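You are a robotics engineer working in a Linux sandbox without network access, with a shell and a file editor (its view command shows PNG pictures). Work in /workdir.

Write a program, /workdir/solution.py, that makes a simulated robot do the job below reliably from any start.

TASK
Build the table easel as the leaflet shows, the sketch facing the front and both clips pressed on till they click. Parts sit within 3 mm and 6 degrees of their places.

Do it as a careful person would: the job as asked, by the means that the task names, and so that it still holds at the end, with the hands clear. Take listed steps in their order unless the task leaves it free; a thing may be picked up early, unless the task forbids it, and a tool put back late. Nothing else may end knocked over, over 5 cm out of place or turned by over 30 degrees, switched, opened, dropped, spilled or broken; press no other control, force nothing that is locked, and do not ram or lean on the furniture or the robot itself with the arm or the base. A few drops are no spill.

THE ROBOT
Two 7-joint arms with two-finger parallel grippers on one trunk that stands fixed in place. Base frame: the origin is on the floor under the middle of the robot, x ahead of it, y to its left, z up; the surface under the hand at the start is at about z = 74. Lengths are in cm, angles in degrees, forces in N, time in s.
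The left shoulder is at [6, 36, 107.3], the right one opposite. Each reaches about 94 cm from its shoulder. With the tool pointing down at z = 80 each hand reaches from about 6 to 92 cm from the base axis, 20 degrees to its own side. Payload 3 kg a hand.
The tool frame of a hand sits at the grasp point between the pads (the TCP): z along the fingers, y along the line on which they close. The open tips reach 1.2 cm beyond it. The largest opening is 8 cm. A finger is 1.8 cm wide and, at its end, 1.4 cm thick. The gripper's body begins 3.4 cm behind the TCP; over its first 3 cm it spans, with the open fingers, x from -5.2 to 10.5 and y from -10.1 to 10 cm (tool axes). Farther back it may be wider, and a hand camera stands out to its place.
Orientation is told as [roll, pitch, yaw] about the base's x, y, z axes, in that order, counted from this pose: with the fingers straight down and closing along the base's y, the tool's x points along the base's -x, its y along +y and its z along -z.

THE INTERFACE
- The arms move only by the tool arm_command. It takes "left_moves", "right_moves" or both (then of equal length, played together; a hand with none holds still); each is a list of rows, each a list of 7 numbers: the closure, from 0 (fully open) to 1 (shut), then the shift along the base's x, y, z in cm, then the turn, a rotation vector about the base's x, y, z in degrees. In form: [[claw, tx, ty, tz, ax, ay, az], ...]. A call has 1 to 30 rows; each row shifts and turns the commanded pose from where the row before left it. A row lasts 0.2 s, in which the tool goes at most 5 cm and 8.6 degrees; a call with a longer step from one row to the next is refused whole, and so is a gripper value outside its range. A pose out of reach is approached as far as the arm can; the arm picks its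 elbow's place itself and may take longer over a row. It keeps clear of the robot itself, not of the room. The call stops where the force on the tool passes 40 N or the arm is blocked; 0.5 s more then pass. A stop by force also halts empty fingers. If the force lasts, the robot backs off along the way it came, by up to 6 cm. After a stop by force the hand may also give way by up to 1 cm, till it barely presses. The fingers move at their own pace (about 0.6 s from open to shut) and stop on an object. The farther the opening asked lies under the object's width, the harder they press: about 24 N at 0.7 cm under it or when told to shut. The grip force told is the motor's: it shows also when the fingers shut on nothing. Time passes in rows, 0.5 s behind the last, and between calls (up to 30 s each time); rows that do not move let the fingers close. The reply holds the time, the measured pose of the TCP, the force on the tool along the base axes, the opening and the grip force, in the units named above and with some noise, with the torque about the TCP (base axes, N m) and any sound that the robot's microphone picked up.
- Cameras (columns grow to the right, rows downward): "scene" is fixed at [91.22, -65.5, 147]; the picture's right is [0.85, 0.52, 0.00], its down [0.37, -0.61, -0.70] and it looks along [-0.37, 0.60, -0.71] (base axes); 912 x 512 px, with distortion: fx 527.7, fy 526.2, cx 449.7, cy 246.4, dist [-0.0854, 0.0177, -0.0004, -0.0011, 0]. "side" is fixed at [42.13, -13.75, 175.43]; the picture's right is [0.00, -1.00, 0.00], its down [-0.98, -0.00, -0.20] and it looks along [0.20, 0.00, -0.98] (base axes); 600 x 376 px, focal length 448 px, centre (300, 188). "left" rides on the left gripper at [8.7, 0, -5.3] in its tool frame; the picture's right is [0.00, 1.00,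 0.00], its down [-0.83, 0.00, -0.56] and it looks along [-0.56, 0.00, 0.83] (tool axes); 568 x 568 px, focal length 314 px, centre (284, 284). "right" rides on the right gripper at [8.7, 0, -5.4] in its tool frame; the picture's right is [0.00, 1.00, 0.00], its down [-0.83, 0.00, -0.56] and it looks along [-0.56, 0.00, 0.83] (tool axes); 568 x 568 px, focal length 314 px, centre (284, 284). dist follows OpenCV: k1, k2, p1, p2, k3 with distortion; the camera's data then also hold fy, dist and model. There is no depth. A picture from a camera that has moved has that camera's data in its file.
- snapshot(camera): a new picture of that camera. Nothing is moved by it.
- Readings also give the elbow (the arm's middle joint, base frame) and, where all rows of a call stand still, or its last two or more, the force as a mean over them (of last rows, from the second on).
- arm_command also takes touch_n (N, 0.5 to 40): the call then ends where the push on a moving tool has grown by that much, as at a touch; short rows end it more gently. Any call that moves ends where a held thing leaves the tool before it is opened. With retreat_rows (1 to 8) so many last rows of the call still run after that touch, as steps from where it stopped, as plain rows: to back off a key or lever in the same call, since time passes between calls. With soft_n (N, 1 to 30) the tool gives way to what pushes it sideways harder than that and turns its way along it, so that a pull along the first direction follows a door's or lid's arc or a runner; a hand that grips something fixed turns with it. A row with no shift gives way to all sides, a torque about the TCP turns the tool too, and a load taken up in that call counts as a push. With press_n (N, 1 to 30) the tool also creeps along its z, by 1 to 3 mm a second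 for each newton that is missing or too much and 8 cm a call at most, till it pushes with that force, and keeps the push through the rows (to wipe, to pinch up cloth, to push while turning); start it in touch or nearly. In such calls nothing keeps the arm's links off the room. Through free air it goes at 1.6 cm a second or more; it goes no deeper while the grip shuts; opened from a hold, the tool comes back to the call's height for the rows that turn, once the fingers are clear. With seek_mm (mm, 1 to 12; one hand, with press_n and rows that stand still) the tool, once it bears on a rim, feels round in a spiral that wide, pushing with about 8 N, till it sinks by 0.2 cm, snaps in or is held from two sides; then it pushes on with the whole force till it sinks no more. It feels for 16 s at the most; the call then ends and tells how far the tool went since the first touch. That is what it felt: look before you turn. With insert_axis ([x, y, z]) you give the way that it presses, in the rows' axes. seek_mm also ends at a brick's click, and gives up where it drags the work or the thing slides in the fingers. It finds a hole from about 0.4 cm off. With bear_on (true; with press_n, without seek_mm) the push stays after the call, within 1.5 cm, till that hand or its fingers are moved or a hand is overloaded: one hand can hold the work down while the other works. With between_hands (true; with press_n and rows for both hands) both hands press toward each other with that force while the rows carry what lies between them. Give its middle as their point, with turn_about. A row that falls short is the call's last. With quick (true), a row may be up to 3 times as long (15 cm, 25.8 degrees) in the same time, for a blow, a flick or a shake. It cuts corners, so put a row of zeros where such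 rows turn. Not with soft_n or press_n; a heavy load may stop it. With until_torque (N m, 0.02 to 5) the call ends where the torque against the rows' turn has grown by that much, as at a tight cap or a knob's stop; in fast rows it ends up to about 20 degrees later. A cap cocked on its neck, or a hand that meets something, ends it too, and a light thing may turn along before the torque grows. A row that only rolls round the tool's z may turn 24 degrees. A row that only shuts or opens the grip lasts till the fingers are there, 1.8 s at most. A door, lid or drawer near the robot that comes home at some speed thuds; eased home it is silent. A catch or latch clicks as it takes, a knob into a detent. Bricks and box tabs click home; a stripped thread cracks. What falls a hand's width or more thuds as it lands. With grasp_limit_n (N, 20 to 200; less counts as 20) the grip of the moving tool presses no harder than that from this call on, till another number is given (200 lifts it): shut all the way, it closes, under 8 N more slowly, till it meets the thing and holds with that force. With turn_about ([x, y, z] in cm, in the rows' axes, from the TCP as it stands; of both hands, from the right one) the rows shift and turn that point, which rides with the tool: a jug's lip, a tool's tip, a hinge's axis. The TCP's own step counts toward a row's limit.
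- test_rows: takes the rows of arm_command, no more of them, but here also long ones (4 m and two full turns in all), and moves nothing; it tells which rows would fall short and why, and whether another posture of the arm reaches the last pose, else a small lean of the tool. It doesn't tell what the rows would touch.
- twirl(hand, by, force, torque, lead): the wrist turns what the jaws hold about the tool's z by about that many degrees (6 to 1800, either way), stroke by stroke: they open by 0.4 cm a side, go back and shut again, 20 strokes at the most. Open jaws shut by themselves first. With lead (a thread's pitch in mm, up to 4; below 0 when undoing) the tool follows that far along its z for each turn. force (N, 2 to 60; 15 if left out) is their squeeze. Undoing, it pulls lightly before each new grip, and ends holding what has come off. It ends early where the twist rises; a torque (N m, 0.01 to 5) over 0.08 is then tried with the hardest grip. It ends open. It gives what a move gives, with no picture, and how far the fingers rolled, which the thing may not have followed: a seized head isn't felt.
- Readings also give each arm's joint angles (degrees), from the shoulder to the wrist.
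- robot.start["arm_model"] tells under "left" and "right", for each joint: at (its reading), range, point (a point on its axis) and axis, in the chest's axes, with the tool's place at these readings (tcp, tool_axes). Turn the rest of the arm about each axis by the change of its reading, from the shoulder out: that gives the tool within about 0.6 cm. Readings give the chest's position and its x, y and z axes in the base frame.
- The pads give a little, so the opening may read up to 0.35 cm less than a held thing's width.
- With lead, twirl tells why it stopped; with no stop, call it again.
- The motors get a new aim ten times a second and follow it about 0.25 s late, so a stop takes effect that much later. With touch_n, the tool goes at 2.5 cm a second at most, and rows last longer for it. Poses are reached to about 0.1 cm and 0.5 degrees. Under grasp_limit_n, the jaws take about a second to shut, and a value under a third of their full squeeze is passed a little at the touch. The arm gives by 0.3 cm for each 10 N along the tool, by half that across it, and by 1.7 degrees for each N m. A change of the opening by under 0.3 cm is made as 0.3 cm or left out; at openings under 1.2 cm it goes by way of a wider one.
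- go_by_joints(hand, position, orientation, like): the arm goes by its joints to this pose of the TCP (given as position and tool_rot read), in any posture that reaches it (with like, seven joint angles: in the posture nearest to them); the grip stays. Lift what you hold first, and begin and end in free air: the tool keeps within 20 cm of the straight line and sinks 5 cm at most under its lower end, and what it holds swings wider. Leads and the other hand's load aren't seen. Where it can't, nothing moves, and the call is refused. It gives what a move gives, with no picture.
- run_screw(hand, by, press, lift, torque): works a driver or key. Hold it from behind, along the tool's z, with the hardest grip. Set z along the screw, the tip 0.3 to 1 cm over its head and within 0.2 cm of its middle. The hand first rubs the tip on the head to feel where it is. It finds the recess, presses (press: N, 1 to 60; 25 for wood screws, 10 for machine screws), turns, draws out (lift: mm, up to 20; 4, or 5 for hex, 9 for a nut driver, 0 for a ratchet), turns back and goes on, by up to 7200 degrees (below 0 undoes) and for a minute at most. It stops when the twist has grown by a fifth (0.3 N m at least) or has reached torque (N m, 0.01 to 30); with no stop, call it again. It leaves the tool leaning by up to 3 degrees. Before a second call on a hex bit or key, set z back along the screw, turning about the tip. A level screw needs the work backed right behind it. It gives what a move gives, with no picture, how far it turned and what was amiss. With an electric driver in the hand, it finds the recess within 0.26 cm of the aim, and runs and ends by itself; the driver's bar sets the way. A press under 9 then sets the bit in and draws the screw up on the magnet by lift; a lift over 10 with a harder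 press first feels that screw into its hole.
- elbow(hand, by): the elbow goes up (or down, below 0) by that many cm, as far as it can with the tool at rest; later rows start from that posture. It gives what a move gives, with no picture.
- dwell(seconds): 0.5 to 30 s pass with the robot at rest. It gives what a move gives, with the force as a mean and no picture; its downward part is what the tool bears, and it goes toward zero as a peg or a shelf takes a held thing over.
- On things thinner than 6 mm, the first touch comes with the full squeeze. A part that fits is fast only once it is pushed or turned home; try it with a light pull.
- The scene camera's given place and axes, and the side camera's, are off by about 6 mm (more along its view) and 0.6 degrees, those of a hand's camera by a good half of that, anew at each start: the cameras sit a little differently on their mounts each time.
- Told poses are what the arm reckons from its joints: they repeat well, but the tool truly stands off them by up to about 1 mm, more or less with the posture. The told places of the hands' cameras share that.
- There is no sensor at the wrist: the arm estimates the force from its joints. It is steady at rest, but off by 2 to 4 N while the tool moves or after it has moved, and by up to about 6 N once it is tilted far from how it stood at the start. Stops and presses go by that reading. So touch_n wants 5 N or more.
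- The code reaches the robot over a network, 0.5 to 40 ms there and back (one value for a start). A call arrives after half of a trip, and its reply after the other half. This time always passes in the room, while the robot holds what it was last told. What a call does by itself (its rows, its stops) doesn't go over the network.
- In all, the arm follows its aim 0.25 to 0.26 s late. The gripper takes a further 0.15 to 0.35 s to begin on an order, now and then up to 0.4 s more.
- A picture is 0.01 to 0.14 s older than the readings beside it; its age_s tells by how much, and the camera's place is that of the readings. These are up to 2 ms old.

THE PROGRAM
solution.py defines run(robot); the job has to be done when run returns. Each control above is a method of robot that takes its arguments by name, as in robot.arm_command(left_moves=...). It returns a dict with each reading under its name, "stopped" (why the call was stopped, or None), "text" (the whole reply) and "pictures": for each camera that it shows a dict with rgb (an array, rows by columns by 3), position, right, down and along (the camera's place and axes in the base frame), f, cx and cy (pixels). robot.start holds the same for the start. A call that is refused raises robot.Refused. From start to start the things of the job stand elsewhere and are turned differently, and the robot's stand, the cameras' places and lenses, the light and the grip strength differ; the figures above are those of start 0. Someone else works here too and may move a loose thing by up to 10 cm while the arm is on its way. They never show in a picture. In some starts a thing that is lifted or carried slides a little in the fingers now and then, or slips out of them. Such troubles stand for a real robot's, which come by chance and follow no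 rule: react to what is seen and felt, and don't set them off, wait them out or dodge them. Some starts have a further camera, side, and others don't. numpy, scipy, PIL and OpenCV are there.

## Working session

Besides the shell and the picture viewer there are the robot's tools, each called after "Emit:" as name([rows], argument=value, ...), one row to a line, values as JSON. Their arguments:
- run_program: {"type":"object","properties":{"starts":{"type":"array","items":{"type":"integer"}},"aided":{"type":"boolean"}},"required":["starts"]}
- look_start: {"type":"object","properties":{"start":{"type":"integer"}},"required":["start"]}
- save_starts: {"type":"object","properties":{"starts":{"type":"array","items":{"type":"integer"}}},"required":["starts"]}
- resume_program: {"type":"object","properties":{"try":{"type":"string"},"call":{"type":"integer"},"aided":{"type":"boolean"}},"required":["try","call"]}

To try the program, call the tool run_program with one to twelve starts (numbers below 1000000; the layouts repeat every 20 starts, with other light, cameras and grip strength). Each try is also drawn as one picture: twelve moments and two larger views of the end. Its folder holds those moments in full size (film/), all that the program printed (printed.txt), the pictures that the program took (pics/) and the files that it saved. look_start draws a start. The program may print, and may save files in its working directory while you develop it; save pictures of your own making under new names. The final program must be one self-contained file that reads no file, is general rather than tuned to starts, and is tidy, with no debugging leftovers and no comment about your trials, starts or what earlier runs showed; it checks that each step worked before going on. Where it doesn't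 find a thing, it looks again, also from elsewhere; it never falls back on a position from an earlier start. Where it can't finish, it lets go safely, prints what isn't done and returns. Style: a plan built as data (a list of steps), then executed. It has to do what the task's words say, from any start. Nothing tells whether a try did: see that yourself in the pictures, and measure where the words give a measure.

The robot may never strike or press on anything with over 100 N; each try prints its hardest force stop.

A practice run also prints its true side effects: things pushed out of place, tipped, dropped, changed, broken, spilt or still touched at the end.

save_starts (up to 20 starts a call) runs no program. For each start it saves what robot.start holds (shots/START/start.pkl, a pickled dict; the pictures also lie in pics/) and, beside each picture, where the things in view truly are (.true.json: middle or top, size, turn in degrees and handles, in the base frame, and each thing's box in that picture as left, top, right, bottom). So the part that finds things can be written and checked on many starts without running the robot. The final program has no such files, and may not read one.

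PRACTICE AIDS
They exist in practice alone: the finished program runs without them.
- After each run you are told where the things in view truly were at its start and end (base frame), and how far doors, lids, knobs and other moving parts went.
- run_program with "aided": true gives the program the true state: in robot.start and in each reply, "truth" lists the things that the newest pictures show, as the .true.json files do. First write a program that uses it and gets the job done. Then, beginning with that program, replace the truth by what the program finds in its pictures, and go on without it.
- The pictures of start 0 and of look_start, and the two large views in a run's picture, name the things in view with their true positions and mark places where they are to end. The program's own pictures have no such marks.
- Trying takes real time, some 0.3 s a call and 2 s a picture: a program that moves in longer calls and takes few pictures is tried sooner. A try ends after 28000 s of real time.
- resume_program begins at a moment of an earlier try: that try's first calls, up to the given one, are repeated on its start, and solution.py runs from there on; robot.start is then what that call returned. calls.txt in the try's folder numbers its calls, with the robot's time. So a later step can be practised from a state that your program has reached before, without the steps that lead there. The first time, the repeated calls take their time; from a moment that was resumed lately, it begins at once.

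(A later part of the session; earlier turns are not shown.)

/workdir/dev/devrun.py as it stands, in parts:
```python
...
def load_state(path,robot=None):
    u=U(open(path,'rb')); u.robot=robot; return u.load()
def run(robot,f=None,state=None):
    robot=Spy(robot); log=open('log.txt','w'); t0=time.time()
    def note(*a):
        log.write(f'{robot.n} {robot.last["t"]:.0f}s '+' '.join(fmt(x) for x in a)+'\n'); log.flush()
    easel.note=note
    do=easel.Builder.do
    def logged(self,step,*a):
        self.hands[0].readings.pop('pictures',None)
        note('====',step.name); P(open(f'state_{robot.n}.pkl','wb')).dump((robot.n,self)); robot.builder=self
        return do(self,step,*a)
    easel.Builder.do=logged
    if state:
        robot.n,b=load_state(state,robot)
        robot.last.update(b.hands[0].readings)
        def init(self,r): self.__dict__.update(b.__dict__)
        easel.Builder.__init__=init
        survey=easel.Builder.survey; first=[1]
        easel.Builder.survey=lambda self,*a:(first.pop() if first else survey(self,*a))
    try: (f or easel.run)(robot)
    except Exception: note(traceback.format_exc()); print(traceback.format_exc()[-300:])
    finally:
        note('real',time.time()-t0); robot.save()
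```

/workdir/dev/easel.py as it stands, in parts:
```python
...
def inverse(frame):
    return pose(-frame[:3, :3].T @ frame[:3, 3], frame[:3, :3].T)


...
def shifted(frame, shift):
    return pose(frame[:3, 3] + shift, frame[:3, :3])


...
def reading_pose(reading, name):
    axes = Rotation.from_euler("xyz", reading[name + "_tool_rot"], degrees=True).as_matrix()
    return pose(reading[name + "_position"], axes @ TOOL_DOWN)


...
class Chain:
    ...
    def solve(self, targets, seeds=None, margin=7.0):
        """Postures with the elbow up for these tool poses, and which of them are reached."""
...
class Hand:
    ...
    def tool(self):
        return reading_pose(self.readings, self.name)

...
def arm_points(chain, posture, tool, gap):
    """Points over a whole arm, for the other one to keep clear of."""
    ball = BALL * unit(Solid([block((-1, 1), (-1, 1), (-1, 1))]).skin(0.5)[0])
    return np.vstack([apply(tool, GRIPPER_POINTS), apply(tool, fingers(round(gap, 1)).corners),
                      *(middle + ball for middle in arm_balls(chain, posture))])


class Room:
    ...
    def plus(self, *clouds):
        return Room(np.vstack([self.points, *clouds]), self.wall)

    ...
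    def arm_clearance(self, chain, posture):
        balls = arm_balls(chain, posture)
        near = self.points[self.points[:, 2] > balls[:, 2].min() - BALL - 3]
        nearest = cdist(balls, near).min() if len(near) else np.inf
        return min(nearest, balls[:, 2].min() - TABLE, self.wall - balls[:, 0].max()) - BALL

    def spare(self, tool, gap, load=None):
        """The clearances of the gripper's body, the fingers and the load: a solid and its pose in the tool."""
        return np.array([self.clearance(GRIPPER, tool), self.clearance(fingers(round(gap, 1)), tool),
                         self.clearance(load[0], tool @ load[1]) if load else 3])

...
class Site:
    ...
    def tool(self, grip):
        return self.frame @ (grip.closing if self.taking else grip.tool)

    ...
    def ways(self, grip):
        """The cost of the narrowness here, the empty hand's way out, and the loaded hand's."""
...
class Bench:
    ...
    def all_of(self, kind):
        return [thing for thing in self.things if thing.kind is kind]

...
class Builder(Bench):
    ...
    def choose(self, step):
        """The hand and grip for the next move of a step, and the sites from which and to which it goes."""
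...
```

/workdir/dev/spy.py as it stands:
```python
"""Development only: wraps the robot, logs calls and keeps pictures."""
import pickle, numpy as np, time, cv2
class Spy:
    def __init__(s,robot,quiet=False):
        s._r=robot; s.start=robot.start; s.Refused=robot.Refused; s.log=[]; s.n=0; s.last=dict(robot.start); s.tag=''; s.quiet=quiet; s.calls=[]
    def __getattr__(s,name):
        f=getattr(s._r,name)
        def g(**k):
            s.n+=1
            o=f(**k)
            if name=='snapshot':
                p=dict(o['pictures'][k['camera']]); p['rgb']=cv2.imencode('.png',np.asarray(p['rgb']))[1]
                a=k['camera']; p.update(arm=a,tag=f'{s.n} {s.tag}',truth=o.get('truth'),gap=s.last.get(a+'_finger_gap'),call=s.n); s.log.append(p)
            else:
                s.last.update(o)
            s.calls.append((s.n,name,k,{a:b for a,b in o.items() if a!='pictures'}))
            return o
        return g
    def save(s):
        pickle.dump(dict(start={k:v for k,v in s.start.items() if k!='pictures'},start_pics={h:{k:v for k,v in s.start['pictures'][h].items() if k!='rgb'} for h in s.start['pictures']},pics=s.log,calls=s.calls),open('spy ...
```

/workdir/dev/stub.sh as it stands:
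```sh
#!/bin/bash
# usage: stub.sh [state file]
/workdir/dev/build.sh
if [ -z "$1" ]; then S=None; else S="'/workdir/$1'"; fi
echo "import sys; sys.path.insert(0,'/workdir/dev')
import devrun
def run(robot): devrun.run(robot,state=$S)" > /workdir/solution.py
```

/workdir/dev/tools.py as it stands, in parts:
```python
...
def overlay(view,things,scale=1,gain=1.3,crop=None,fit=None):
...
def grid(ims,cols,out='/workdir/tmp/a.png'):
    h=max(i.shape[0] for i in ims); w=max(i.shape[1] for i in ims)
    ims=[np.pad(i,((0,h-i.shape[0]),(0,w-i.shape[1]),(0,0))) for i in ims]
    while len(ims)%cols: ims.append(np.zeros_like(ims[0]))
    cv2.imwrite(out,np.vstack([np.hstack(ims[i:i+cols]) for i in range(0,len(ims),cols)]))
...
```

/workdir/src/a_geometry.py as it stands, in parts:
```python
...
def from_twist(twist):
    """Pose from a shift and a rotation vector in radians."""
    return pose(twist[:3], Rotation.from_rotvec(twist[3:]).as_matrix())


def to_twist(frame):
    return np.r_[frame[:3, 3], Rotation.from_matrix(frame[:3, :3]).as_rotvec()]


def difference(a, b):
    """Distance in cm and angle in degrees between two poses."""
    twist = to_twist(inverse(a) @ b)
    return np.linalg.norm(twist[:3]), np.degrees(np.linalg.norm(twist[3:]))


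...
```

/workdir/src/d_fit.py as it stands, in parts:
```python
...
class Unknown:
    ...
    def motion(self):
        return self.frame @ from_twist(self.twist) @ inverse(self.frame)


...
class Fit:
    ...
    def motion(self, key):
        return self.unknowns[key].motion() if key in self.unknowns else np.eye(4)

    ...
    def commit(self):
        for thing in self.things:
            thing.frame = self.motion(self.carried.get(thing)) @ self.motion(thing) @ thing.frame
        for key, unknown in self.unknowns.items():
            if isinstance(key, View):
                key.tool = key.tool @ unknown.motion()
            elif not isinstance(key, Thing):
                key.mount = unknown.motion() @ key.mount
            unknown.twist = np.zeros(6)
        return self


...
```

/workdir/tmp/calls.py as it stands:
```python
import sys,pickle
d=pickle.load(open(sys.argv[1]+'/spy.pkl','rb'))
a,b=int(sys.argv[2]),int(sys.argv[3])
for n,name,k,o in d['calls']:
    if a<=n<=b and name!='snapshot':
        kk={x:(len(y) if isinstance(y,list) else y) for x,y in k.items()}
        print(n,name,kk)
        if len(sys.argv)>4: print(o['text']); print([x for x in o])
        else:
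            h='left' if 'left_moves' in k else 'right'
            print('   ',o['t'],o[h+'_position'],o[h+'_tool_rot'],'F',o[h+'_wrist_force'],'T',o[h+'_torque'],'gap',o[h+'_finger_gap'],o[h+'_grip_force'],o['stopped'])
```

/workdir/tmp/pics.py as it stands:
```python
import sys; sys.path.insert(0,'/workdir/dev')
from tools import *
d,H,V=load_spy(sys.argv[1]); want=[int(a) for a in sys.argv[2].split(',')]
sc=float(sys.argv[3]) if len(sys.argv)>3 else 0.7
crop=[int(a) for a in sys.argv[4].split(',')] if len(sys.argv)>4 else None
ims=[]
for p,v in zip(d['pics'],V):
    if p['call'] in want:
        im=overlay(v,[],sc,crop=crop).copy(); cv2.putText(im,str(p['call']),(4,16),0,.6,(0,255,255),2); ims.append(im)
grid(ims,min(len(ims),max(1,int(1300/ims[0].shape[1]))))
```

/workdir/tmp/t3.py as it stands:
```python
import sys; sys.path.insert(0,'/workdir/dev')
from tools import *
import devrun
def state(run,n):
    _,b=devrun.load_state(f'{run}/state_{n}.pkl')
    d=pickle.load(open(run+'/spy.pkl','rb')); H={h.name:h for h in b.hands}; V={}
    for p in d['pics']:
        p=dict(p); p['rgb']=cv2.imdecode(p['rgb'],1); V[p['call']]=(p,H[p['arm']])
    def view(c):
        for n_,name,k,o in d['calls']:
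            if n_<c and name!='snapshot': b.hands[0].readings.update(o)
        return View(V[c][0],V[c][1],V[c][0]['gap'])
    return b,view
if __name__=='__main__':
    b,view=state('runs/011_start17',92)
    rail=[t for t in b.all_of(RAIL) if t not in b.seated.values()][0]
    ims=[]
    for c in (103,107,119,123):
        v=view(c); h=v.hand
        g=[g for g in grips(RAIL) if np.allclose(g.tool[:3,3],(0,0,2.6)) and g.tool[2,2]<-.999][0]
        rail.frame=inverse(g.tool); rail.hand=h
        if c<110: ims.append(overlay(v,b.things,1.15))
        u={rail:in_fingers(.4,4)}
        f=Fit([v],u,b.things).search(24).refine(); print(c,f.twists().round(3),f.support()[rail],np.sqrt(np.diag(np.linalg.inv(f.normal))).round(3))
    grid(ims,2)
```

```bash
cd /workdir; for s in 17 1 2; do echo "--- $s"; grep -v '^  \|found' runs/019_start$s/log.txt | cut -c1-200 | tail -42; done
```

```text
--- 17
20 22s ==== left side
20 22s way left side left [0 0.7 12.3] 0.9 7.53 7.54
24 52s relocate side 0.87 (0.91 123) [0.05 0 0] [0.06 -0.07 0.33]
27 55s relocate side 0.91 (0.93 218) [-0.01 0 0.03] [0.06 0.02 -0.32]
29 57s gripped 0.87 22.9 [-1.4 0.1 0.9]
35 62s refit side 0.88 0.88 442 [-0.04 -0.04 -0.06] [0.22 -0.01 0.04]
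35 62s measure (base (0.97 307))
37 63s measure (base (0.97 281))
38 64s miss [-0.02 0.04 1.59 0.32 0.05 0.15] [0.6 1.5 0.3]
39 68s down False [-0.06 0.06 0.07 0.22 0.14 0.06] [-0.9 2.4 5.2] ()
40 68s refit side 0.89 0.89 216 [0 0 0] [0.18 -0.09 -0.03]
40 68s now [-0.09 0.05 0.07 0.17 0.31 0.12]
41 70s aside [0.4 4.4 1.1]
46 75s measure (base (0.97 355))
46 75s refit side 0.9 0.9 125 [0.04 0.01 -0.08] [0.4 -0.05 0.3]
46 75s released [0 -0.01 0.04 0.06 0.09 0.11]
46 75s ==== right side
46 75s way right side left [0 0.7 12.3] 0.9 0.04 0.22
48 77s relocate side 0.92 (0.96 139) [0.09 -0.02 0.02] [0.07 -0.13 0.05]
51 81s relocate side 0.93 (0.95 216) [-0.06 0.04 0.06] [0.04 0.1 -0.22]
53 83s gripped 0.87 22.4 [0 0.5 1.6]
59 90s refit side 0.9 0.9 466 [-0.01 -0.04 0.02] [0.16 -0.35 0.05]
59 90s measure (base (0.79 388)) (side (0.91 190))
61 92s measure (base (0.82 407)) (side (0.89 176))
62 92s miss [0.04 0.03 1.62 -0.11 -0.04 -0.15] [0.9 1 -0.9]
63 96s down True [0 0.01 0.06 -0.01 -0.04 -0.15] [-0.2 0.9 0.2] ()
64 96s refit side 0.9 0.89 227 [0 0 0] [0.22 0.03 -0.03]
64 96s now [-0.05 0.01 0.06 0.01 0.17 -0.12]
65 98s aside [-0.2 3.1 -0.9]
70 102s measure (base (0.81 271)) (side (0.9 182))
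70 102s refit side 0.95 0.94 136 [0.07 -0.03 -0.12] [0.58 0.16 -0.07]
70 102s released [0.01 -0.04 0.01 0.08 0.18 -0.21]
70 102s ==== low rail
70 102s way low rail left [0.6 0 1.8] 0.9 0.45 0.33
72 109s relocate rail 0.96 (0.99 142) [0.02 0 0.01] [0.18 0.06 -0.05]
75 112s relocate rail 0.95 (0.99 140) [-0.03 -0.05 -0.02] [-0.9 0.1 0.1]
77 114s gripped 0.87 22.6 [-0.2 1.1 0.7]
80 117s Traceback (most recent call last):
easel.Trouble: the left hand did not arrive (stopped in row 1 (left hand): the held thing left the tool; the commanded pose is now the measured one)

80 117s real 169.76
--- 1
139 190s miss [-0.1 0.02 1.61 0.16 -0.09 -0.2] [-0.9 -0.3 0.3]
140 192s down True [-0.03 0.07 1.41 0.16 -0.09 -0.1] [-2.1 0 1.4] ()
141 192s refit rail 0.84 0.84 57 [0.01 -0.01 0] [-0.34 1.63 -0.23]
141 192s now [-0.03 0.06 1.41 0.14 -0.11 -0.1]
147 196s refit rail 0.98 0.96 114 [0.04 0 -0.12] [-0.41 1.39 -0.34]
147 196s measure (base (0.76 217)) (side (0.92 93)) (side (0.86 44)) (rail (1 45))
149 198s measure (base (0.75 221)) (side (0.94 63)) (side (0.9 68)) (rail (1 45))
150 199s miss [-0.06 -0.03 3.18 -0.03 0.14 0.09] [-1.6 -1.2 0.7]
151 205s down False [0.03 -0.07 0.02 0.16 0.04 0.04] [-1.2 -0.9 6.8] ()
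152 205s refit rail 0.69 0.72 59 [0 0 0] [-0.04 0.78 -0.09]
152 205s now [0.03 -0.07 0.02 0.16 0.05 0.03]
156 209s measure (base (0.81 203)) (side (1 31)) (side (0.93 91)) (rail (1 125))
156 209s refit rail 0.98 1 165 [-0.01 -0.03 0.12] [-0.65 -0.14 0.31]
156 209s released [-0.02 -0.01 0.15 0 0.01 0.11]
156 209s ==== ledge
156 209s way ledge right [8.8 0 1.8] 2.9 22.51 22.81
159 220s relocate ledge 0.91 (0.93 219) [-0.01 -0.09 0] [0.04 0 0.19]
162 224s relocate ledge 0.67 (0.7 198) [0 0.06 0] [0.04 -0.01 -0.21]
164 226s gripped 2.88 41.6 [-0.6 -0.5 -0.1]
171 238s refit ledge 0.69 0.74 410 [-0.08 0 0.01] [-0.23 -1.05 0.21]
171 238s measure (base (0.87 53)) (side (0 0)) (side (0 0)) (rail (0.99 94)) (rail (0.69 39))
173 240s measure (base (0 16)) (side (0 0)) (side (0 0)) (rail (0 0)) (rail (0 0))
174 241s miss [-0.38 -0.02 1.92 -0.17 0.1 0.21] [-2.6 -0.7 1.1]
175 243s down True [-0.43 -0.18 1.37 -0.26 0.2 0.25] [-4.5 0.3 1.7] ()
176 243s refit ledge 0.73 0.77 213 [0 0 0] [-0.41 0.6 -0.19]
176 243s now [-0.43 -0.17 1.38 0.09 0.27 0.28]
178 244s measure (base (0 0)) (side (0 0)) (side (0 0)) (rail (0 0)) (rail (0 0))
179 245s miss [-0.81 -0.03 2.12 0.36 0.17 0.19] [-6.8 -1.8 2]
180 246s down True [-0.88 0.03 1.94 0.36 0.37 0.09] [-3.7 0.8 0.4] ()
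181 246s refit ledge 0.7 0.73 202 [0 -0.01 0] [0 0.82 -0.2]
181 246s now [-0.88 0 1.94 -0.12 0.37 0.17]
183 247s measure (base (0 0)) (side (0 0)) (side (0 0)) (rail (0 0)) (rail (0 0))
184 248s miss [-0.91 0.03 1.93 0.06 0.27 0.19] [-5.2 -0.8 3.2]
185 250s down True [-0.98 0.06 1.92 0.25 0.07 0.22] [-2.8 -0.6 0.9] ()
186 250s refit ledge 0.72 0.76 194 [0 0 0] [-0.17 0.84 -0.2]
186 250s now [-0.99 0.04 1.92 0.02 0.1 0.31]
192 254s refit ledge 0.72 0.74 398 [-0.05 0 0.02] [-0.42 -1.02 0.2]
192 254s measure (base (0.88 34)) (side (0 0)) (side (0 0)) (rail (0 0)) (rail (0 6))
192 254s Traceback (most recent call last):
easel.Trouble: there is no room for the hand at the seat

192 254s real 405.83
--- 2
46 78s refit side 0.91 0.92 120 [0.05 0.01 -0.06] [0.25 -0.02 0.29]
46 78s released [0 0.03 0.02 0.06 0.11 0.09]
46 78s ==== right side
46 78s way right side left [0 0.7 12.3] 0.9 0.11 0.1
48 81s relocate side 0.83 (0.88 136) [0.09 0.04 -0.01] [0 -0.1 0.11]
51 84s relocate side 0.92 (0.98 206) [-0.01 -0.01 0.01] [0.02 -0.01 0]
53 86s gripped 0.87 30.6 [-1.2 0.1 0.4]
59 94s refit side 0.91 0.9 420 [-0.04 -0.01 -0.06] [0 -0.09 -0.18]
59 94s measure (base (0.81 384)) (side (0.94 192))
61 96s measure (base (0.79 385)) (side (0.9 181))
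62 97s miss [0.03 0 1.61 -0.06 0.09 0.05] [0.3 0.7 -0.3]
63 100s down True [0.01 0.02 0.09 -0.06 0.09 0.05] [-1.4 0.7 1.7] ()
64 100s refit side 0.93 0.93 204 [0 0 0] [0.01 -0.02 0.06]
64 100s now [0 0.02 0.09 -0.07 0.1 -0.02]
65 102s aside [-0.2 2.6 -0.1]
70 107s measure (base (0.85 253)) (side (0.94 180))
70 107s refit side 0.97 0.96 135 [0.03 -0.01 -0.09] [0.46 0.1 -0.13]
70 107s released [0.03 0 0.01 0.11 0.1 -0.09]
70 107s ==== low rail
70 107s way low rail left [0.6 0 1.8] 0.9 0.11 0.06
72 115s relocate rail 0.94 (0.97 139) [0 0.06 0.02] [0.22 0.04 0.02]
75 118s relocate rail 0.9 (0.96 121) [-0.01 0 -0.01] [0 0.01 0.06]
77 120s gripped 0.87 31.2 [-1.4 1.3 2.5]
83 127s refit rail 0.91 0.91 210 [-0.06 -0.02 0.06] [-0.13 0.16 -0.12]
83 127s measure (base (0.69 253)) (side (0.88 193)) (side (0.94 71))
85 130s measure (base (0.55 128)) (side (0.81 134)) (side (0 0))
86 131s miss [0.03 0.03 3.25 0.04 -0.02 -0.14] [-1.1 0.8 0.9]
87 137s down True [-0.03 0.04 -0.02 0.04 -0.02 -0.04] [0.6 0.4 1.3] ()
88 137s refit rail 0.87 0.83 105 [0 0.01 0] [0.09 0.95 -0.13]
88 137s now [-0.04 0.05 -0.02 -0.03 0.02 0.08]
92 141s measure (base (0.69 241)) (side (0.76 419)) (side (0.98 89))
92 141s refit rail 0.99 1 134 [0.12 -0.04 0.12] [0.47 -0.36 -0.07]
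92 141s released [0 0.02 0 -0.12 -0.04 -0.17]
92 141s ==== top rail
92 141s way top rail left [0 0 2.6] 0.9 7.48 7.41
94 146s relocate rail 0.97 (1 144) [-0.08 0.08 0.02] [1 0.06 0]
97 149s relocate rail 0.96 (0.99 165) [0.03 -0.04 -0.01] [-0.32 0.11 0.02]
99 151s gripped 0.84 30.2 [0.5 -0.2 0.6]
105 157s Traceback (most recent call last):
easel.Trouble: the part slipped out

105 157s real 228.64
```

View /workdir/runs/019_start1/film.png

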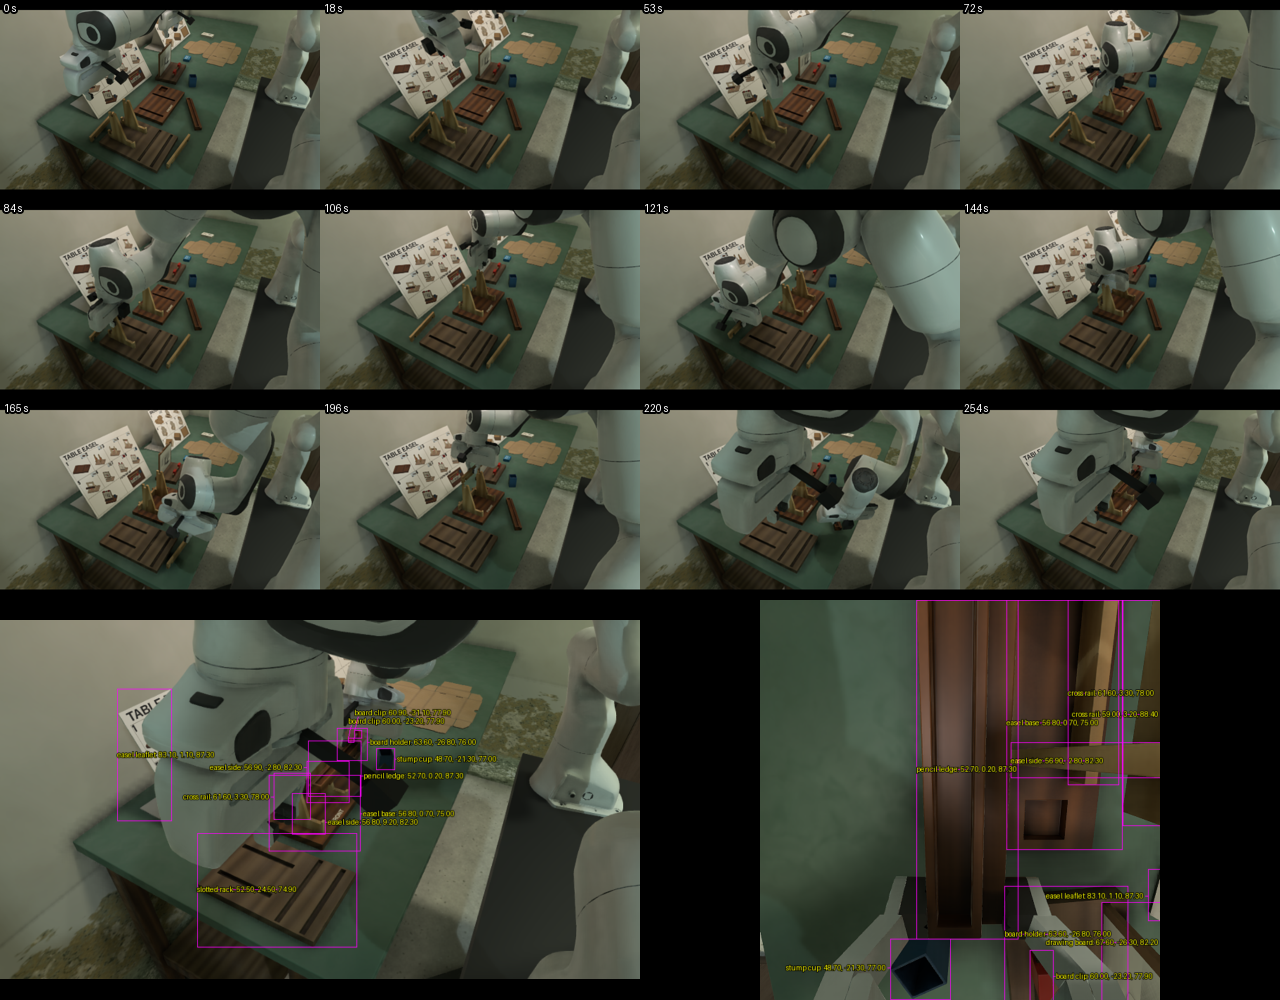

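```bash
cd /workdir && grep -v '^  \|found' runs/019_start1/log.txt | cut -c1-200 | sed -n 30,75p; python tmp/calls.py runs/019_start1 164 186; python tmp/pics.py runs/019_start1 169,171,173,176,181,192 0.75
```

```text
70 106s measure (base (0.84 362)) (side (0.92 203))
70 106s refit side 0.96 0.98 131 [0.05 -0.01 -0.01] [0.34 0.02 0.02]
70 106s released [0.02 -0.04 0.02 0.03 0.02 -0.02]
70 106s ==== low rail
70 106s way low rail left [0.6 0 1.8] 0.9 0.98 0.24
72 114s relocate rail 0.98 (1 224) [-0.06 0.09 0.05] [0.47 -0.05 0.14]
75 117s relocate rail 0.93 (0.99 98) [-0.03 0.04 -0.03] [0.81 0.11 -0.13]
77 119s gripped 0.84 42.4 [-0.5 -0.5 0.5]
83 126s refit rail 0.83 0.86 180 [0 -0.03 -0.12] [-0.32 -0.53 -0.01]
83 126s measure (base (0.84 283)) (side (0.9 170)) (side (0.98 130))
85 129s measure (base (0.46 87)) (side (0.88 147)) (side (0 0))
86 130s miss [0.05 -0.01 3.18 -0.03 0.16 0.17] [-1.6 0.3 0.5]
87 134s down True [0.03 0 1.4 0.17 -0.04 0.17] [0.1 -0.2 1.9] ()
88 134s refit rail 0.92 0.88 88 [-0.01 0.01 0] [0.39 -0.46 -0.03]
88 134s now [0.04 0 1.4 -0.11 0.04 0.23]
90 135s measure (base (0.49 90)) (side (0.92 121)) (side (0.88 25))
91 136s miss [0.02 0 1.58 -0.61 -0.06 -0.28] [0 -1 0.4]
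92 138s down True [0.07 0.03 1.42 -0.41 0.14 -0.28] [-0.4 -0.1 0.9] ()
93 138s refit rail 0.92 0.9 89 [0 0 0] [0.16 -0.59 0.05]
93 138s now [0.07 0.03 1.42 -0.41 0.16 -0.28]
95 138s measure (base (0.44 123)) (side (0.83 138)) (side (0.77 30))
96 139s miss [-0.02 -0.08 1.61 -0.38 0.15 0.09] [-0.9 -0.4 -0.9]
97 141s down True [0.01 -0.01 1.42 -0.38 0.05 0.29] [-0.6 -0.7 0.6] ()
98 141s refit rail 0.94 0.88 88 [0 0 0] [0.12 -0.6 0.03]
98 141s now [0.01 -0.01 1.42 -0.34 0.07 0.31]
104 147s refit rail 0.83 0.89 192 [0.03 0 -0.07] [-0.83 0.78 -0.2]
104 147s measure (base (0.71 170)) (side (0.9 163)) (side (0.92 127))
106 149s measure (base (0.55 89)) (side (0.8 169)) (side (0 0))
107 150s miss [-0.03 -0.03 3.24 0.36 -0.09 0.03] [-1.2 1 -0.1]
108 156s down True [-0.09 -0.09 0.14 0.36 0.21 0.02] [-1 -0.7 2.5] ()
109 156s refit rail 0.85 0.94 150 [-0.01 0 0] [0.53 -1.5 0.15]
109 156s now [-0.05 -0.1 0.16 -0.18 -1.29 -0.12]
113 160s measure (base (0.81 185)) (side (0.87 407)) (side (0.96 80))
113 160s refit rail 1 1 136 [0.07 0 -0.01] [0.47 0.63 -0.17]
113 160s released [-0.08 0 0 -0.14 0.17 -0.01]
113 160s ==== top rail
113 160s way top rail left [0 0 1.8] 0.9 15.06 15.05
115 165s relocate rail 0.98 (1 219) [-0.11 0 0.02] [-0.37 0.01 0.01]
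118 169s relocate rail 0.95 (0.97 178) [0 -0.03 0] [-0.81 0 0.01]
120 171s gripped 0.86 42.4 [-2.4 -1.3 0.8]
126 178s refit rail 0.96 0.94 114 [0.03 -0.02 -0.12] [-0.57 1.46 -0.24]
126 178s measure (base (0.78 218)) (side (0.95 95)) (side (0.93 45)) (rail (1 47))
128 179s measure (base (0.73 222)) (side (0.95 106)) (side (0.89 74)) (rail (0.98 45))
129 180s miss [0.01 -0.02 3.22 0.01 0.05 -0.02] [-1.5 0.4 0.4]
130 184s down True [0.06 -0.02 1.39 0.01 -0.05 -0.02] [-1 -0.9 2.2] ()
131 184s refit rail 0.84 0.84 57 [0.01 0 0] [-0.39 1.54 -0.26]
164 arm_command {'right_moves': 1}
    226.3 [35.13, 7.23, 75.77] [0.0, 22.5, 123.6] F [-0.6, -0.5, -0.1] T [0.1, -0.07, -0.25] gap 2.88 41.6 None
165 arm_command {'right_moves': 4}
    227.7 [35.13, 7.22, 77.64] [0.0, 22.4, 123.6] F [1.0, 0.4, -0.7] T [0.14, 0.02, -0.22] gap 2.88 42.2 None
166 arm_command {'right_moves': 1}
    228.4 [35.15, 7.18, 79.2] [0.1, 22.5, 123.6] F [-0.1, 1.7, -1.4] T [0.07, -0.08, -0.15] gap 2.88 41.9 None
167 arm_command {'right_moves': 30}
    235.1 [52.7, -5.91, 90.41] [3.6, 19.6, -71.3] F [0.5, -0.3, -0.6] T [0.12, 0.0, 0.04] gap 2.88 42.6 None
168 arm_command {'right_moves': 4}
    236.4 [54.49, -8.07, 90.85] [0.2, 22.4, -89.4] F [0.7, 0.8, -0.7] T [0.06, 0.14, -0.06] gap 2.88 41.4 None
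170 arm_command {'right_moves': 3}
    237.6 [52.47, -8.17, 86.87] [0.2, 22.4, -89.4] F [0.7, -0.9, -1.9] T [0.34, 0.0, -0.15] gap 2.88 43.0 None
172 arm_command {'right_moves': 7}
    239.8 [52.51, -5.67, 81.11] [-0.9, 22.6, -90.1] F [-0.6, -1.7, 0.1] T [0.3, -0.15, -0.17] gap 2.88 42.8 None
174 arm_command {'right_moves': 1, 'touch_n': 15}
    240.7 [52.81, -5.52, 80.9] [-1.0, 22.6, -90.0] F [-2.6, -0.7, 1.1] T [0.22, -0.24, -0.18] gap 2.88 42.2 None
175 arm_command {'right_moves': 20, 'touch_n': 7}
    242.7 [52.65, -5.47, 80.3] [-1.1, 22.7, -90.0] F [-4.5, 0.3, 1.7] T [0.06, -0.05, 0.05] gap 2.88 42.5 stopped in row 7 (right hand): the force on the tool changed by as much as was asked; the commanded pose now lies on the row's line, as far along as the tool got
177 arm_command {'right_moves': 2, 'touch_n': 15}
    243.8 [52.75, -5.52, 80.6] [-1.0, 22.6, -89.9] F [-2.3, -1.3, 0.3] T [0.31, 0.06, 0.01] gap 2.88 41.7 None
179 arm_command {'right_moves': 2, 'touch_n': 15}
    244.8 [53.03, -5.19, 80.44] [0.2, 22.6, -89.6] F [-6.8, -1.8, 2.0] T [0.17, -0.12, 0.25] gap 2.88 41.9 None
180 arm_command {'right_moves': 22, 'touch_n': 7}
    246.3 [53.08, -5.12, 80.2] [0.2, 22.8, -89.7] F [-3.7, 0.8, 0.4] T [0.01, 0.07, 0.39] gap 2.88 42.2 stopped in row 5 (right hand): the force on the tool changed by as much as was asked; the commanded pose now lies on the row's line, as far along as the tool got
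182 arm_command {'right_moves': 2, 'touch_n': 15}
    247.4 [53.12, -5.13, 80.44] [0.4, 22.4, -89.6] F [-3.0, -0.7, -0.9] T [0.18, 0.17, 0.31] gap 2.88 42.1 None
184 arm_command {'right_moves': 1, 'touch_n': 15}
    248.3 [53.11, -5.08, 80.2] [0.4, 22.7, -89.6] F [-5.2, -0.8, 3.2] T [0.39, 0.13, 0.31] gap 2.88 42.0 None
185 arm_command {'right_moves': 20, 'touch_n': 7}
    249.6 [53.14, -4.99, 80.22] [0.6, 22.5, -89.5] F [-2.8, -0.6, 0.9] T [0.3, 0.17, 0.33] gap 2.88 42.3 stopped in row 4 (right hand): the force on the tool changed by as much as was asked; the commanded pose now lies on the row's line, as far along as the tool got
```

View /workdir/tmp/a.png

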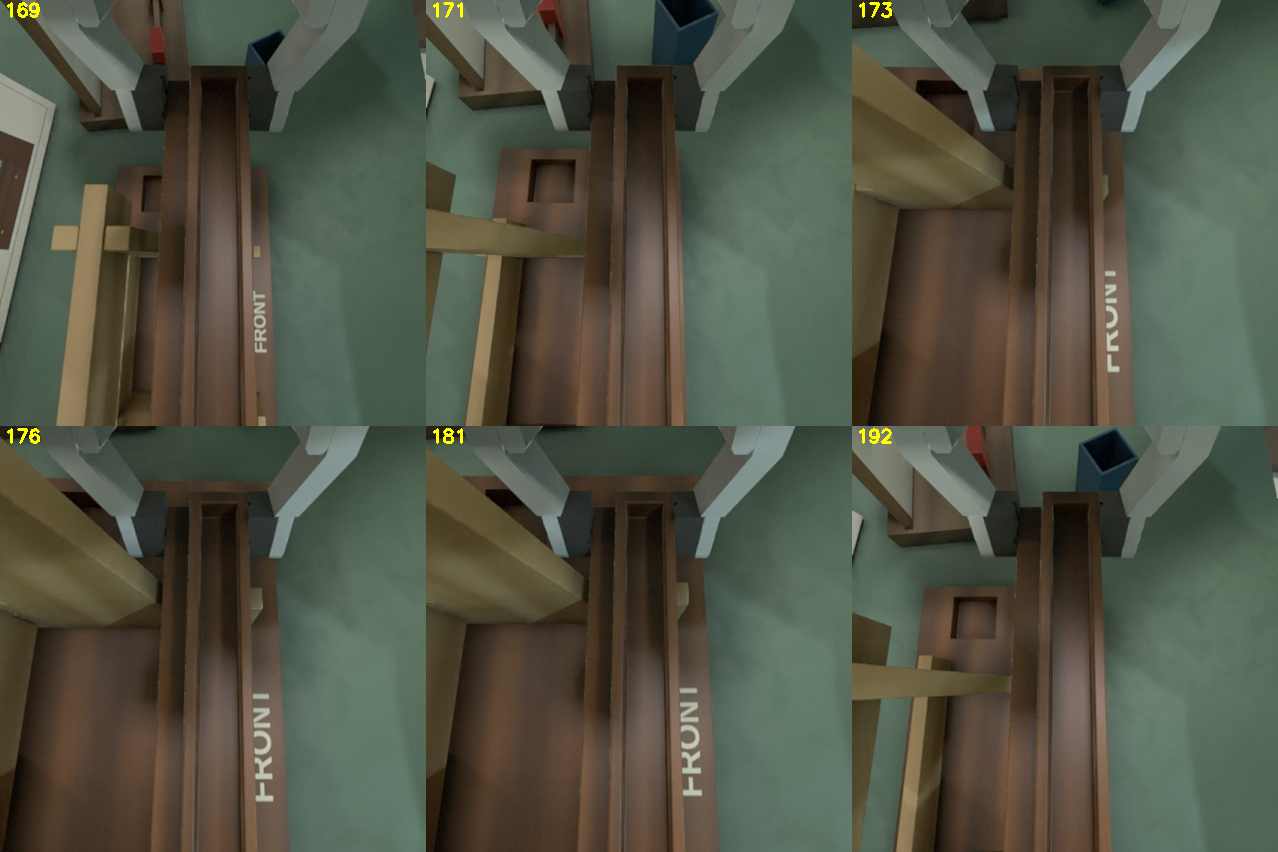

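```bash
cd /workdir && ls runs/019_start1/*.pkl; cat > tmp/t5.py <<'E'
import sys; sys.path.insert(0,'/workdir/tmp')
from t3 import *
b,view=state('runs/019_start1',156)
led=b.all_of(LEDGE)[0]; h=b.hands[1]
v=view(162)
ims=[overlay(v,b.things,1.1)]
v=view(165+4)
import pickle
d=pickle.load(open('runs/019_start1/spy.pkl','rb'))
o=[c for c in d['calls'] if c[0]==164][0][3]
led.frame=inverse(reading_pose(o,'right'))@led.frame; led.hand=h
for c in (169,171,173):
    v=view(c); ims.append(overlay(v,b.things,1.1))
grid(ims,2)
E
python tmp/t5.py
```

```text
runs/019_start1/spy.pkl
runs/019_start1/state_113.pkl
runs/019_start1/state_156.pkl
runs/019_start1/state_20.pkl
runs/019_start1/state_46.pkl
runs/019_start1/state_70.pkl
```

View /workdir/tmp/a.png

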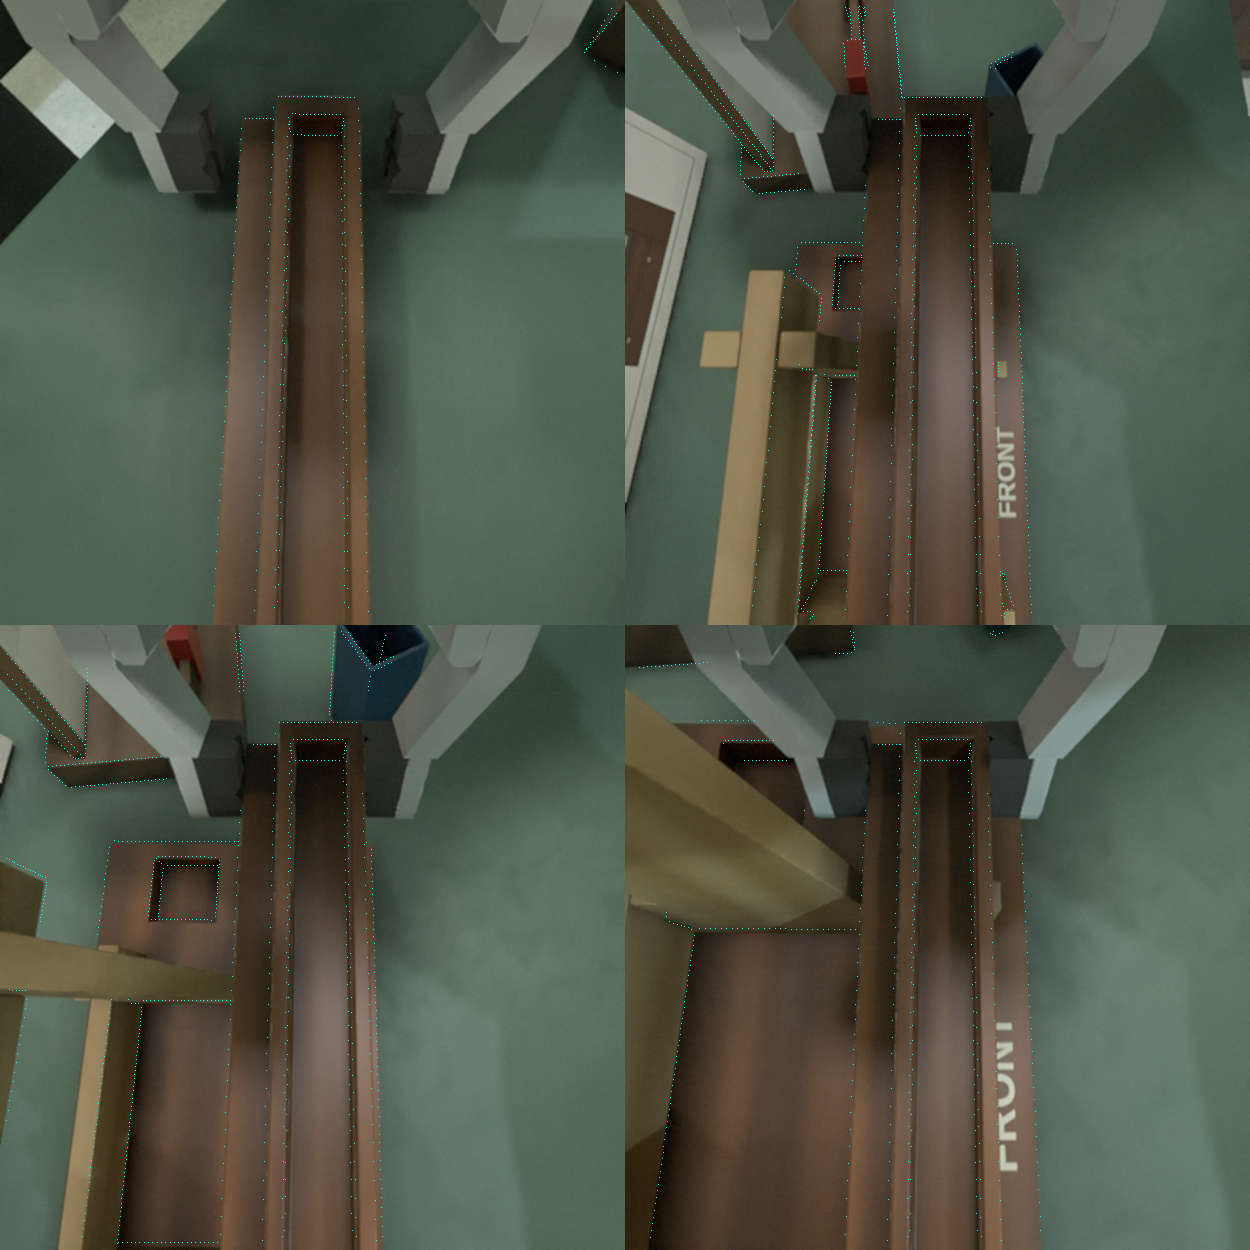

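```bash
cd /workdir && cat > tmp/t5.py <<'E'
import sys; sys.path.insert(0,'/workdir/tmp')
from t3 import *
for n in (70,113,156):
    _,b=devrun.load_state(f'runs/019_start1/state_{n}.pkl')
    print(n,[(t.kind.name,float('%.1e'%np.abs(t.frame[:3,:3].T@t.frame[:3,:3]-np.eye(3)).max())) for t in b.things if t.kind in(BASE,SIDE,RAIL)])
E
python tmp/t5.py
```

```text
70 [('base', 9.8e-12), ('side', 2.9e-11), ('side', 9.8e-12), ('rail', 4.6e-15), ('rail', 2e-15)]
113 [('base', 1.9e-07), ('side', 7.9e-07), ('side', 7.5e-07), ('rail', 1.9e-07), ('rail', 2e-15)]
156 [('base', 0.0038), ('side', 0.016), ('side', 0.016), ('rail', 0.015), ('rail', 0.0038)]
```

```bash
cd /workdir && python - <<'E'
import re
p='src/a_geometry.py'; s=open(p).read()
s=s.replace('''def difference(a, b):''','''def rigid(frame):
    """The same pose, rid of the rounding errors that repeated products pile up."""
    return from_twist(to_twist(frame))


def difference(a, b):''')
open(p,'w').write(s)
p='src/d_fit.py'; s=open(p).read()
s=s.replace("thing.frame = self.motion(self.carried.get(thing)) @ self.motion(thing) @ thing.frame","thing.frame = rigid(self.motion(self.carried.get(thing)) @ self.motion(thing) @ thing.frame)")
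open(p,'w').write(s)
p='dev/devrun.py'; s=open(p).read()
s=s.replace("        robot.last.update(b.hands[0].readings)\n","        robot.last.update(b.hands[0].readings)\n        for t in b.things: t.frame=easel.rigid(t.frame)\n")
open(p,'w').write(s)
E
dev/stub.sh runs/019_start1/state_156.pkl
```

```text
(no output)
```

Emit:
resume_program(try="runs/019_start1", call=156, aided=true)

```text
start 1: the program ran to its end; ended at 252 s after 29 calls; force stops 0; side effects: none; picture: runs/020_start1/film.png
truly, at the start (base frame, cm): easel base middle [56.3, 0.6, 75.0], turned -90.0 degrees; easel side middle [57.5, 28.5, 82.1], turned -90.0 degrees; easel side middle [57.5, 20.5, 82.1], turned -90.0 degrees; cross rail middle [37.1, 21.6, 75.4], turned 85.0 degrees; cross rail middle [69.5, 25.5, 75.4], turned -86.0 degrees; pencil ledge middle [39.9, -0.1, 75.1], turned 124.0 degrees; drawing board middle [67.6, -26.3, 82.2], turned -83.0 degrees; stump cup middle [48.7, -21.3, 77.0], turned -60.0 degrees; board clip middle [60.0, -23.2, 77.9], turned -83.0 degrees; board clip middle [60.9, -31.1, 77.9], turned -83.0 degrees; slotted rack middle [52.5, 24.5, 74.9], turned -90.0 degrees; board holder middle [63.6, -26.8, 76.0], turned -83.0 degrees; easel leaflet middle [83.1, 1.1, 87.3], turned -93.0 degrees; eraser pack middle [62.0, -47.0, 74.9], turned -83.0 degrees; brown mailer left inner wall middle [44.6, -51.6, 74.1], turned to 0.0 degrees (shut 90.0, open 0.0)
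truly, at the end (base frame, cm): easel base middle [56.3, 0.6, 75.0], turned -90.0 degrees; easel side middle [56.3, -2.9, 82.3], turned -90.0 degrees; easel side middle [56.3, 9.1, 82.3], turned -89.0 degrees; cross rail middle [58.5, 3.1, 88.4], turned 91.0 degrees; cross rail middle [61.1, 3.2, 78.0], turned -90.0 degrees; pencil ledge middle [52.4, 3.1, 78.9], turned -90.0 degrees; drawing board middle [67.6, -26.3, 82.2], turned -83.0 degrees; stump cup middle [48.7, -21.3, 77.0], turned -60.0 degrees; board clip middle [60.0, -23.2, 77.9], turned -83.0 degrees; board clip middle [60.9, -31.1, 77.9], turned -83.0 degrees; board holder middle [63.6, -26.8, 76.0], turned -83.0 degrees; easel leaflet middle [83.1, 1.1, 87.3], turned -93.0 degrees; slotted rack middle [52.5, 24.5, 74.9], turned -90.0 degrees
truly, parts that move: brown mailer left inner wall turns from 90 (shut) to 0 (open) degrees: 0 at the start, 0 to 0 on the way, 0 at the end; brown mailer left wall top turns from 90 (shut) to 0 (open) degrees: 0 at the start, 0 to 0 on the way, 0 at the end; brown mailer left front ear turns from 90 (shut) to 0 (open) degrees: -0 at the start, -0 to -0 on the way, -0 at the end; brown mailer left outer wall turns from 90 (shut) to 0 (open) degrees: -0 at the start, -0 to -0 on the way, -0 at the end; brown mailer left back ear turns from 90 (shut) to 0 (open) degrees: 0 at the start, 0 to 0 on the way, 0 at the end
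^^^^
  File "/workdir/dev/easel.py", line 1397, in take
    self.travel(hand, empty[-1])
    ~~~~~~~~~~~^^^^^^^^^^^^^^^^^
  File "/workdir/dev/easel.py", line 1219, in travel
    raise Trouble(f"there is no clear way for the {hand.name} hand")
easel.Trouble: there is no clear way for the right hand
```

```bash
cd /workdir; grep -v '^  \|found' runs/020_start1/log.txt | cut -c1-220
```

```text
156 209s ==== ledge
156 209s way ledge right [8.8 0 1.8] 2.9 22.51 22.55
159 220s relocate ledge 0.89 (0.91 187) [-0.01 -0.04 -0.01] [0.04 0 0]
162 223s relocate ledge 0.64 (0.66 208) [-0.01 0.02 0.01] [0.07 -0.03 -0.07]
164 226s gripped 2.88 42.2 [-1.1 0.3 0.7]
171 237s refit ledge 0.71 0.72 390 [-0.11 0 -0.01] [-0.24 -0.86 0.31]
171 237s measure (base (0.72 230)) (side (0 0)) (side (0.86 118)) (rail (0.98 140)) (rail (1 45))
173 240s measure (base (0.7 125)) (side (0 0)) (side (0.94 82)) (rail (1 64)) (rail (0 0))
174 240s miss [-0.06 0.02 1.65 0.09 -0.09 -0.22] [-0.5 -0.6 -1.2]
175 244s down True [-0.06 0.04 0.55 0.27 0.01 -0.09] [-0.5 1 2.1] ()
176 244s refit ledge 0.73 0.78 208 [0 0.01 0] [-0.3 0.45 -0.22]
176 244s now [-0.06 0.05 0.55 0.6 0.06 -0.01]
178 245s measure (base (0.69 137)) (side (0 0)) (side (0.96 78)) (rail (0.98 60)) (rail (0 0))
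179 246s miss [0.08 -0.02 0.73 0.06 -0.27 0.1] [1 2.5 -0.7]
180 248s down True [0.04 0.02 -0.02 0.25 0.03 0.02] [0 -1.1 0.7] ()
181 248s refit ledge 0.76 0.76 212 [0 0 0] [-0.23 0.24 -0.13]
181 248s now [0.04 0.02 -0.01 0.51 0.07 0.06]
185 252s measure (base (0.84 236)) (side (0 0)) (side (0.88 155)) (rail (0.97 118)) (rail (0 0))
185 252s refit ledge 0.89 0.95 196 [0.11 0.11 -0.29] [3.18 -0.24 -0.03]
185 252s released [0.02 0.04 0 0.05 0.03 -0.14]
185 252s ==== board
185 252s way board right [0 0 14.1] 0.6 0.23 18.62
185 252s Traceback (most recent call last):
easel.Trouble: there is no clear way for the right hand

185 252s real 67.68
```

```bash
cd /workdir && cat > tmp/t5.py <<'E'
import sys; sys.path.insert(0,'/workdir/tmp')
from t3 import *
_,b=devrun.load_state(f'runs/020_start1/state_185.pkl')
step=PLAN[5]
hand,grip,source,target=b.choose(step)
_,empty,loaded=source.ways(grip)
print(hand.name,hand.tool.round(2),empty[-1].round(2),hand.posture,hand.gap)
other=b.other(hand)
room=b.room().plus(arm_points(other.chain, other.posture, other.tool, other.gap))
print(room.spare(hand.tool,hand.gap),room.spare(empty[-1],hand.gap),room.arm_clearance(hand.chain,hand.posture))
for dz in range(0,30,3): print(dz,room.spare(shifted(hand.tool,dz*Z),hand.gap),room.spare(shifted(empty[-1],dz*Z),hand.gap))
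print(hand.chain.solve([empty[-1]]))
E
python tmp/t5.py
```

```text
right [[-0.    1.   -0.01 52.5 ]
 [ 0.92  0.    0.38 -7.99]
 [ 0.38 -0.   -0.92 85.06]
 [ 0.    0.    0.    1.  ]] [[  0.12  -0.99   0.    67.66]
 [ -0.99  -0.12   0.   -26.38]
 [ -0.    -0.    -1.    94.55]
 [  0.     0.     0.     1.  ]] [ 25.2  18.9   4.9 132.1  46.6  25.2  77.5] 3.88
[2.09782615 2.69513522 3.        ] [3 3 3] 22.62838292612848
0 [2.09782615 2.69513522 3.        ] [3 3 3]
3 [2.91731278 2.38765672 3.        ] [3 3 3]
6 [3.         2.39620735 3.        ] [3 3 3]
9 [3 3 3] [3 3 3]
12 [3 3 3] [3 3 3]
15 [3 3 3] [3 3 3]
18 [3 3 3] [3 3 3]
21 [3 3 3] [3 3 3]
24 [3 3 3] [3 3 3]
27 [3 3 3] [3 3 3]
(array([[  8.82767588,  20.88819847,   0.01207686, 109.6180132 ,   0.08231708,  49.28076841, -87.87246041]]), array([ True]))
```

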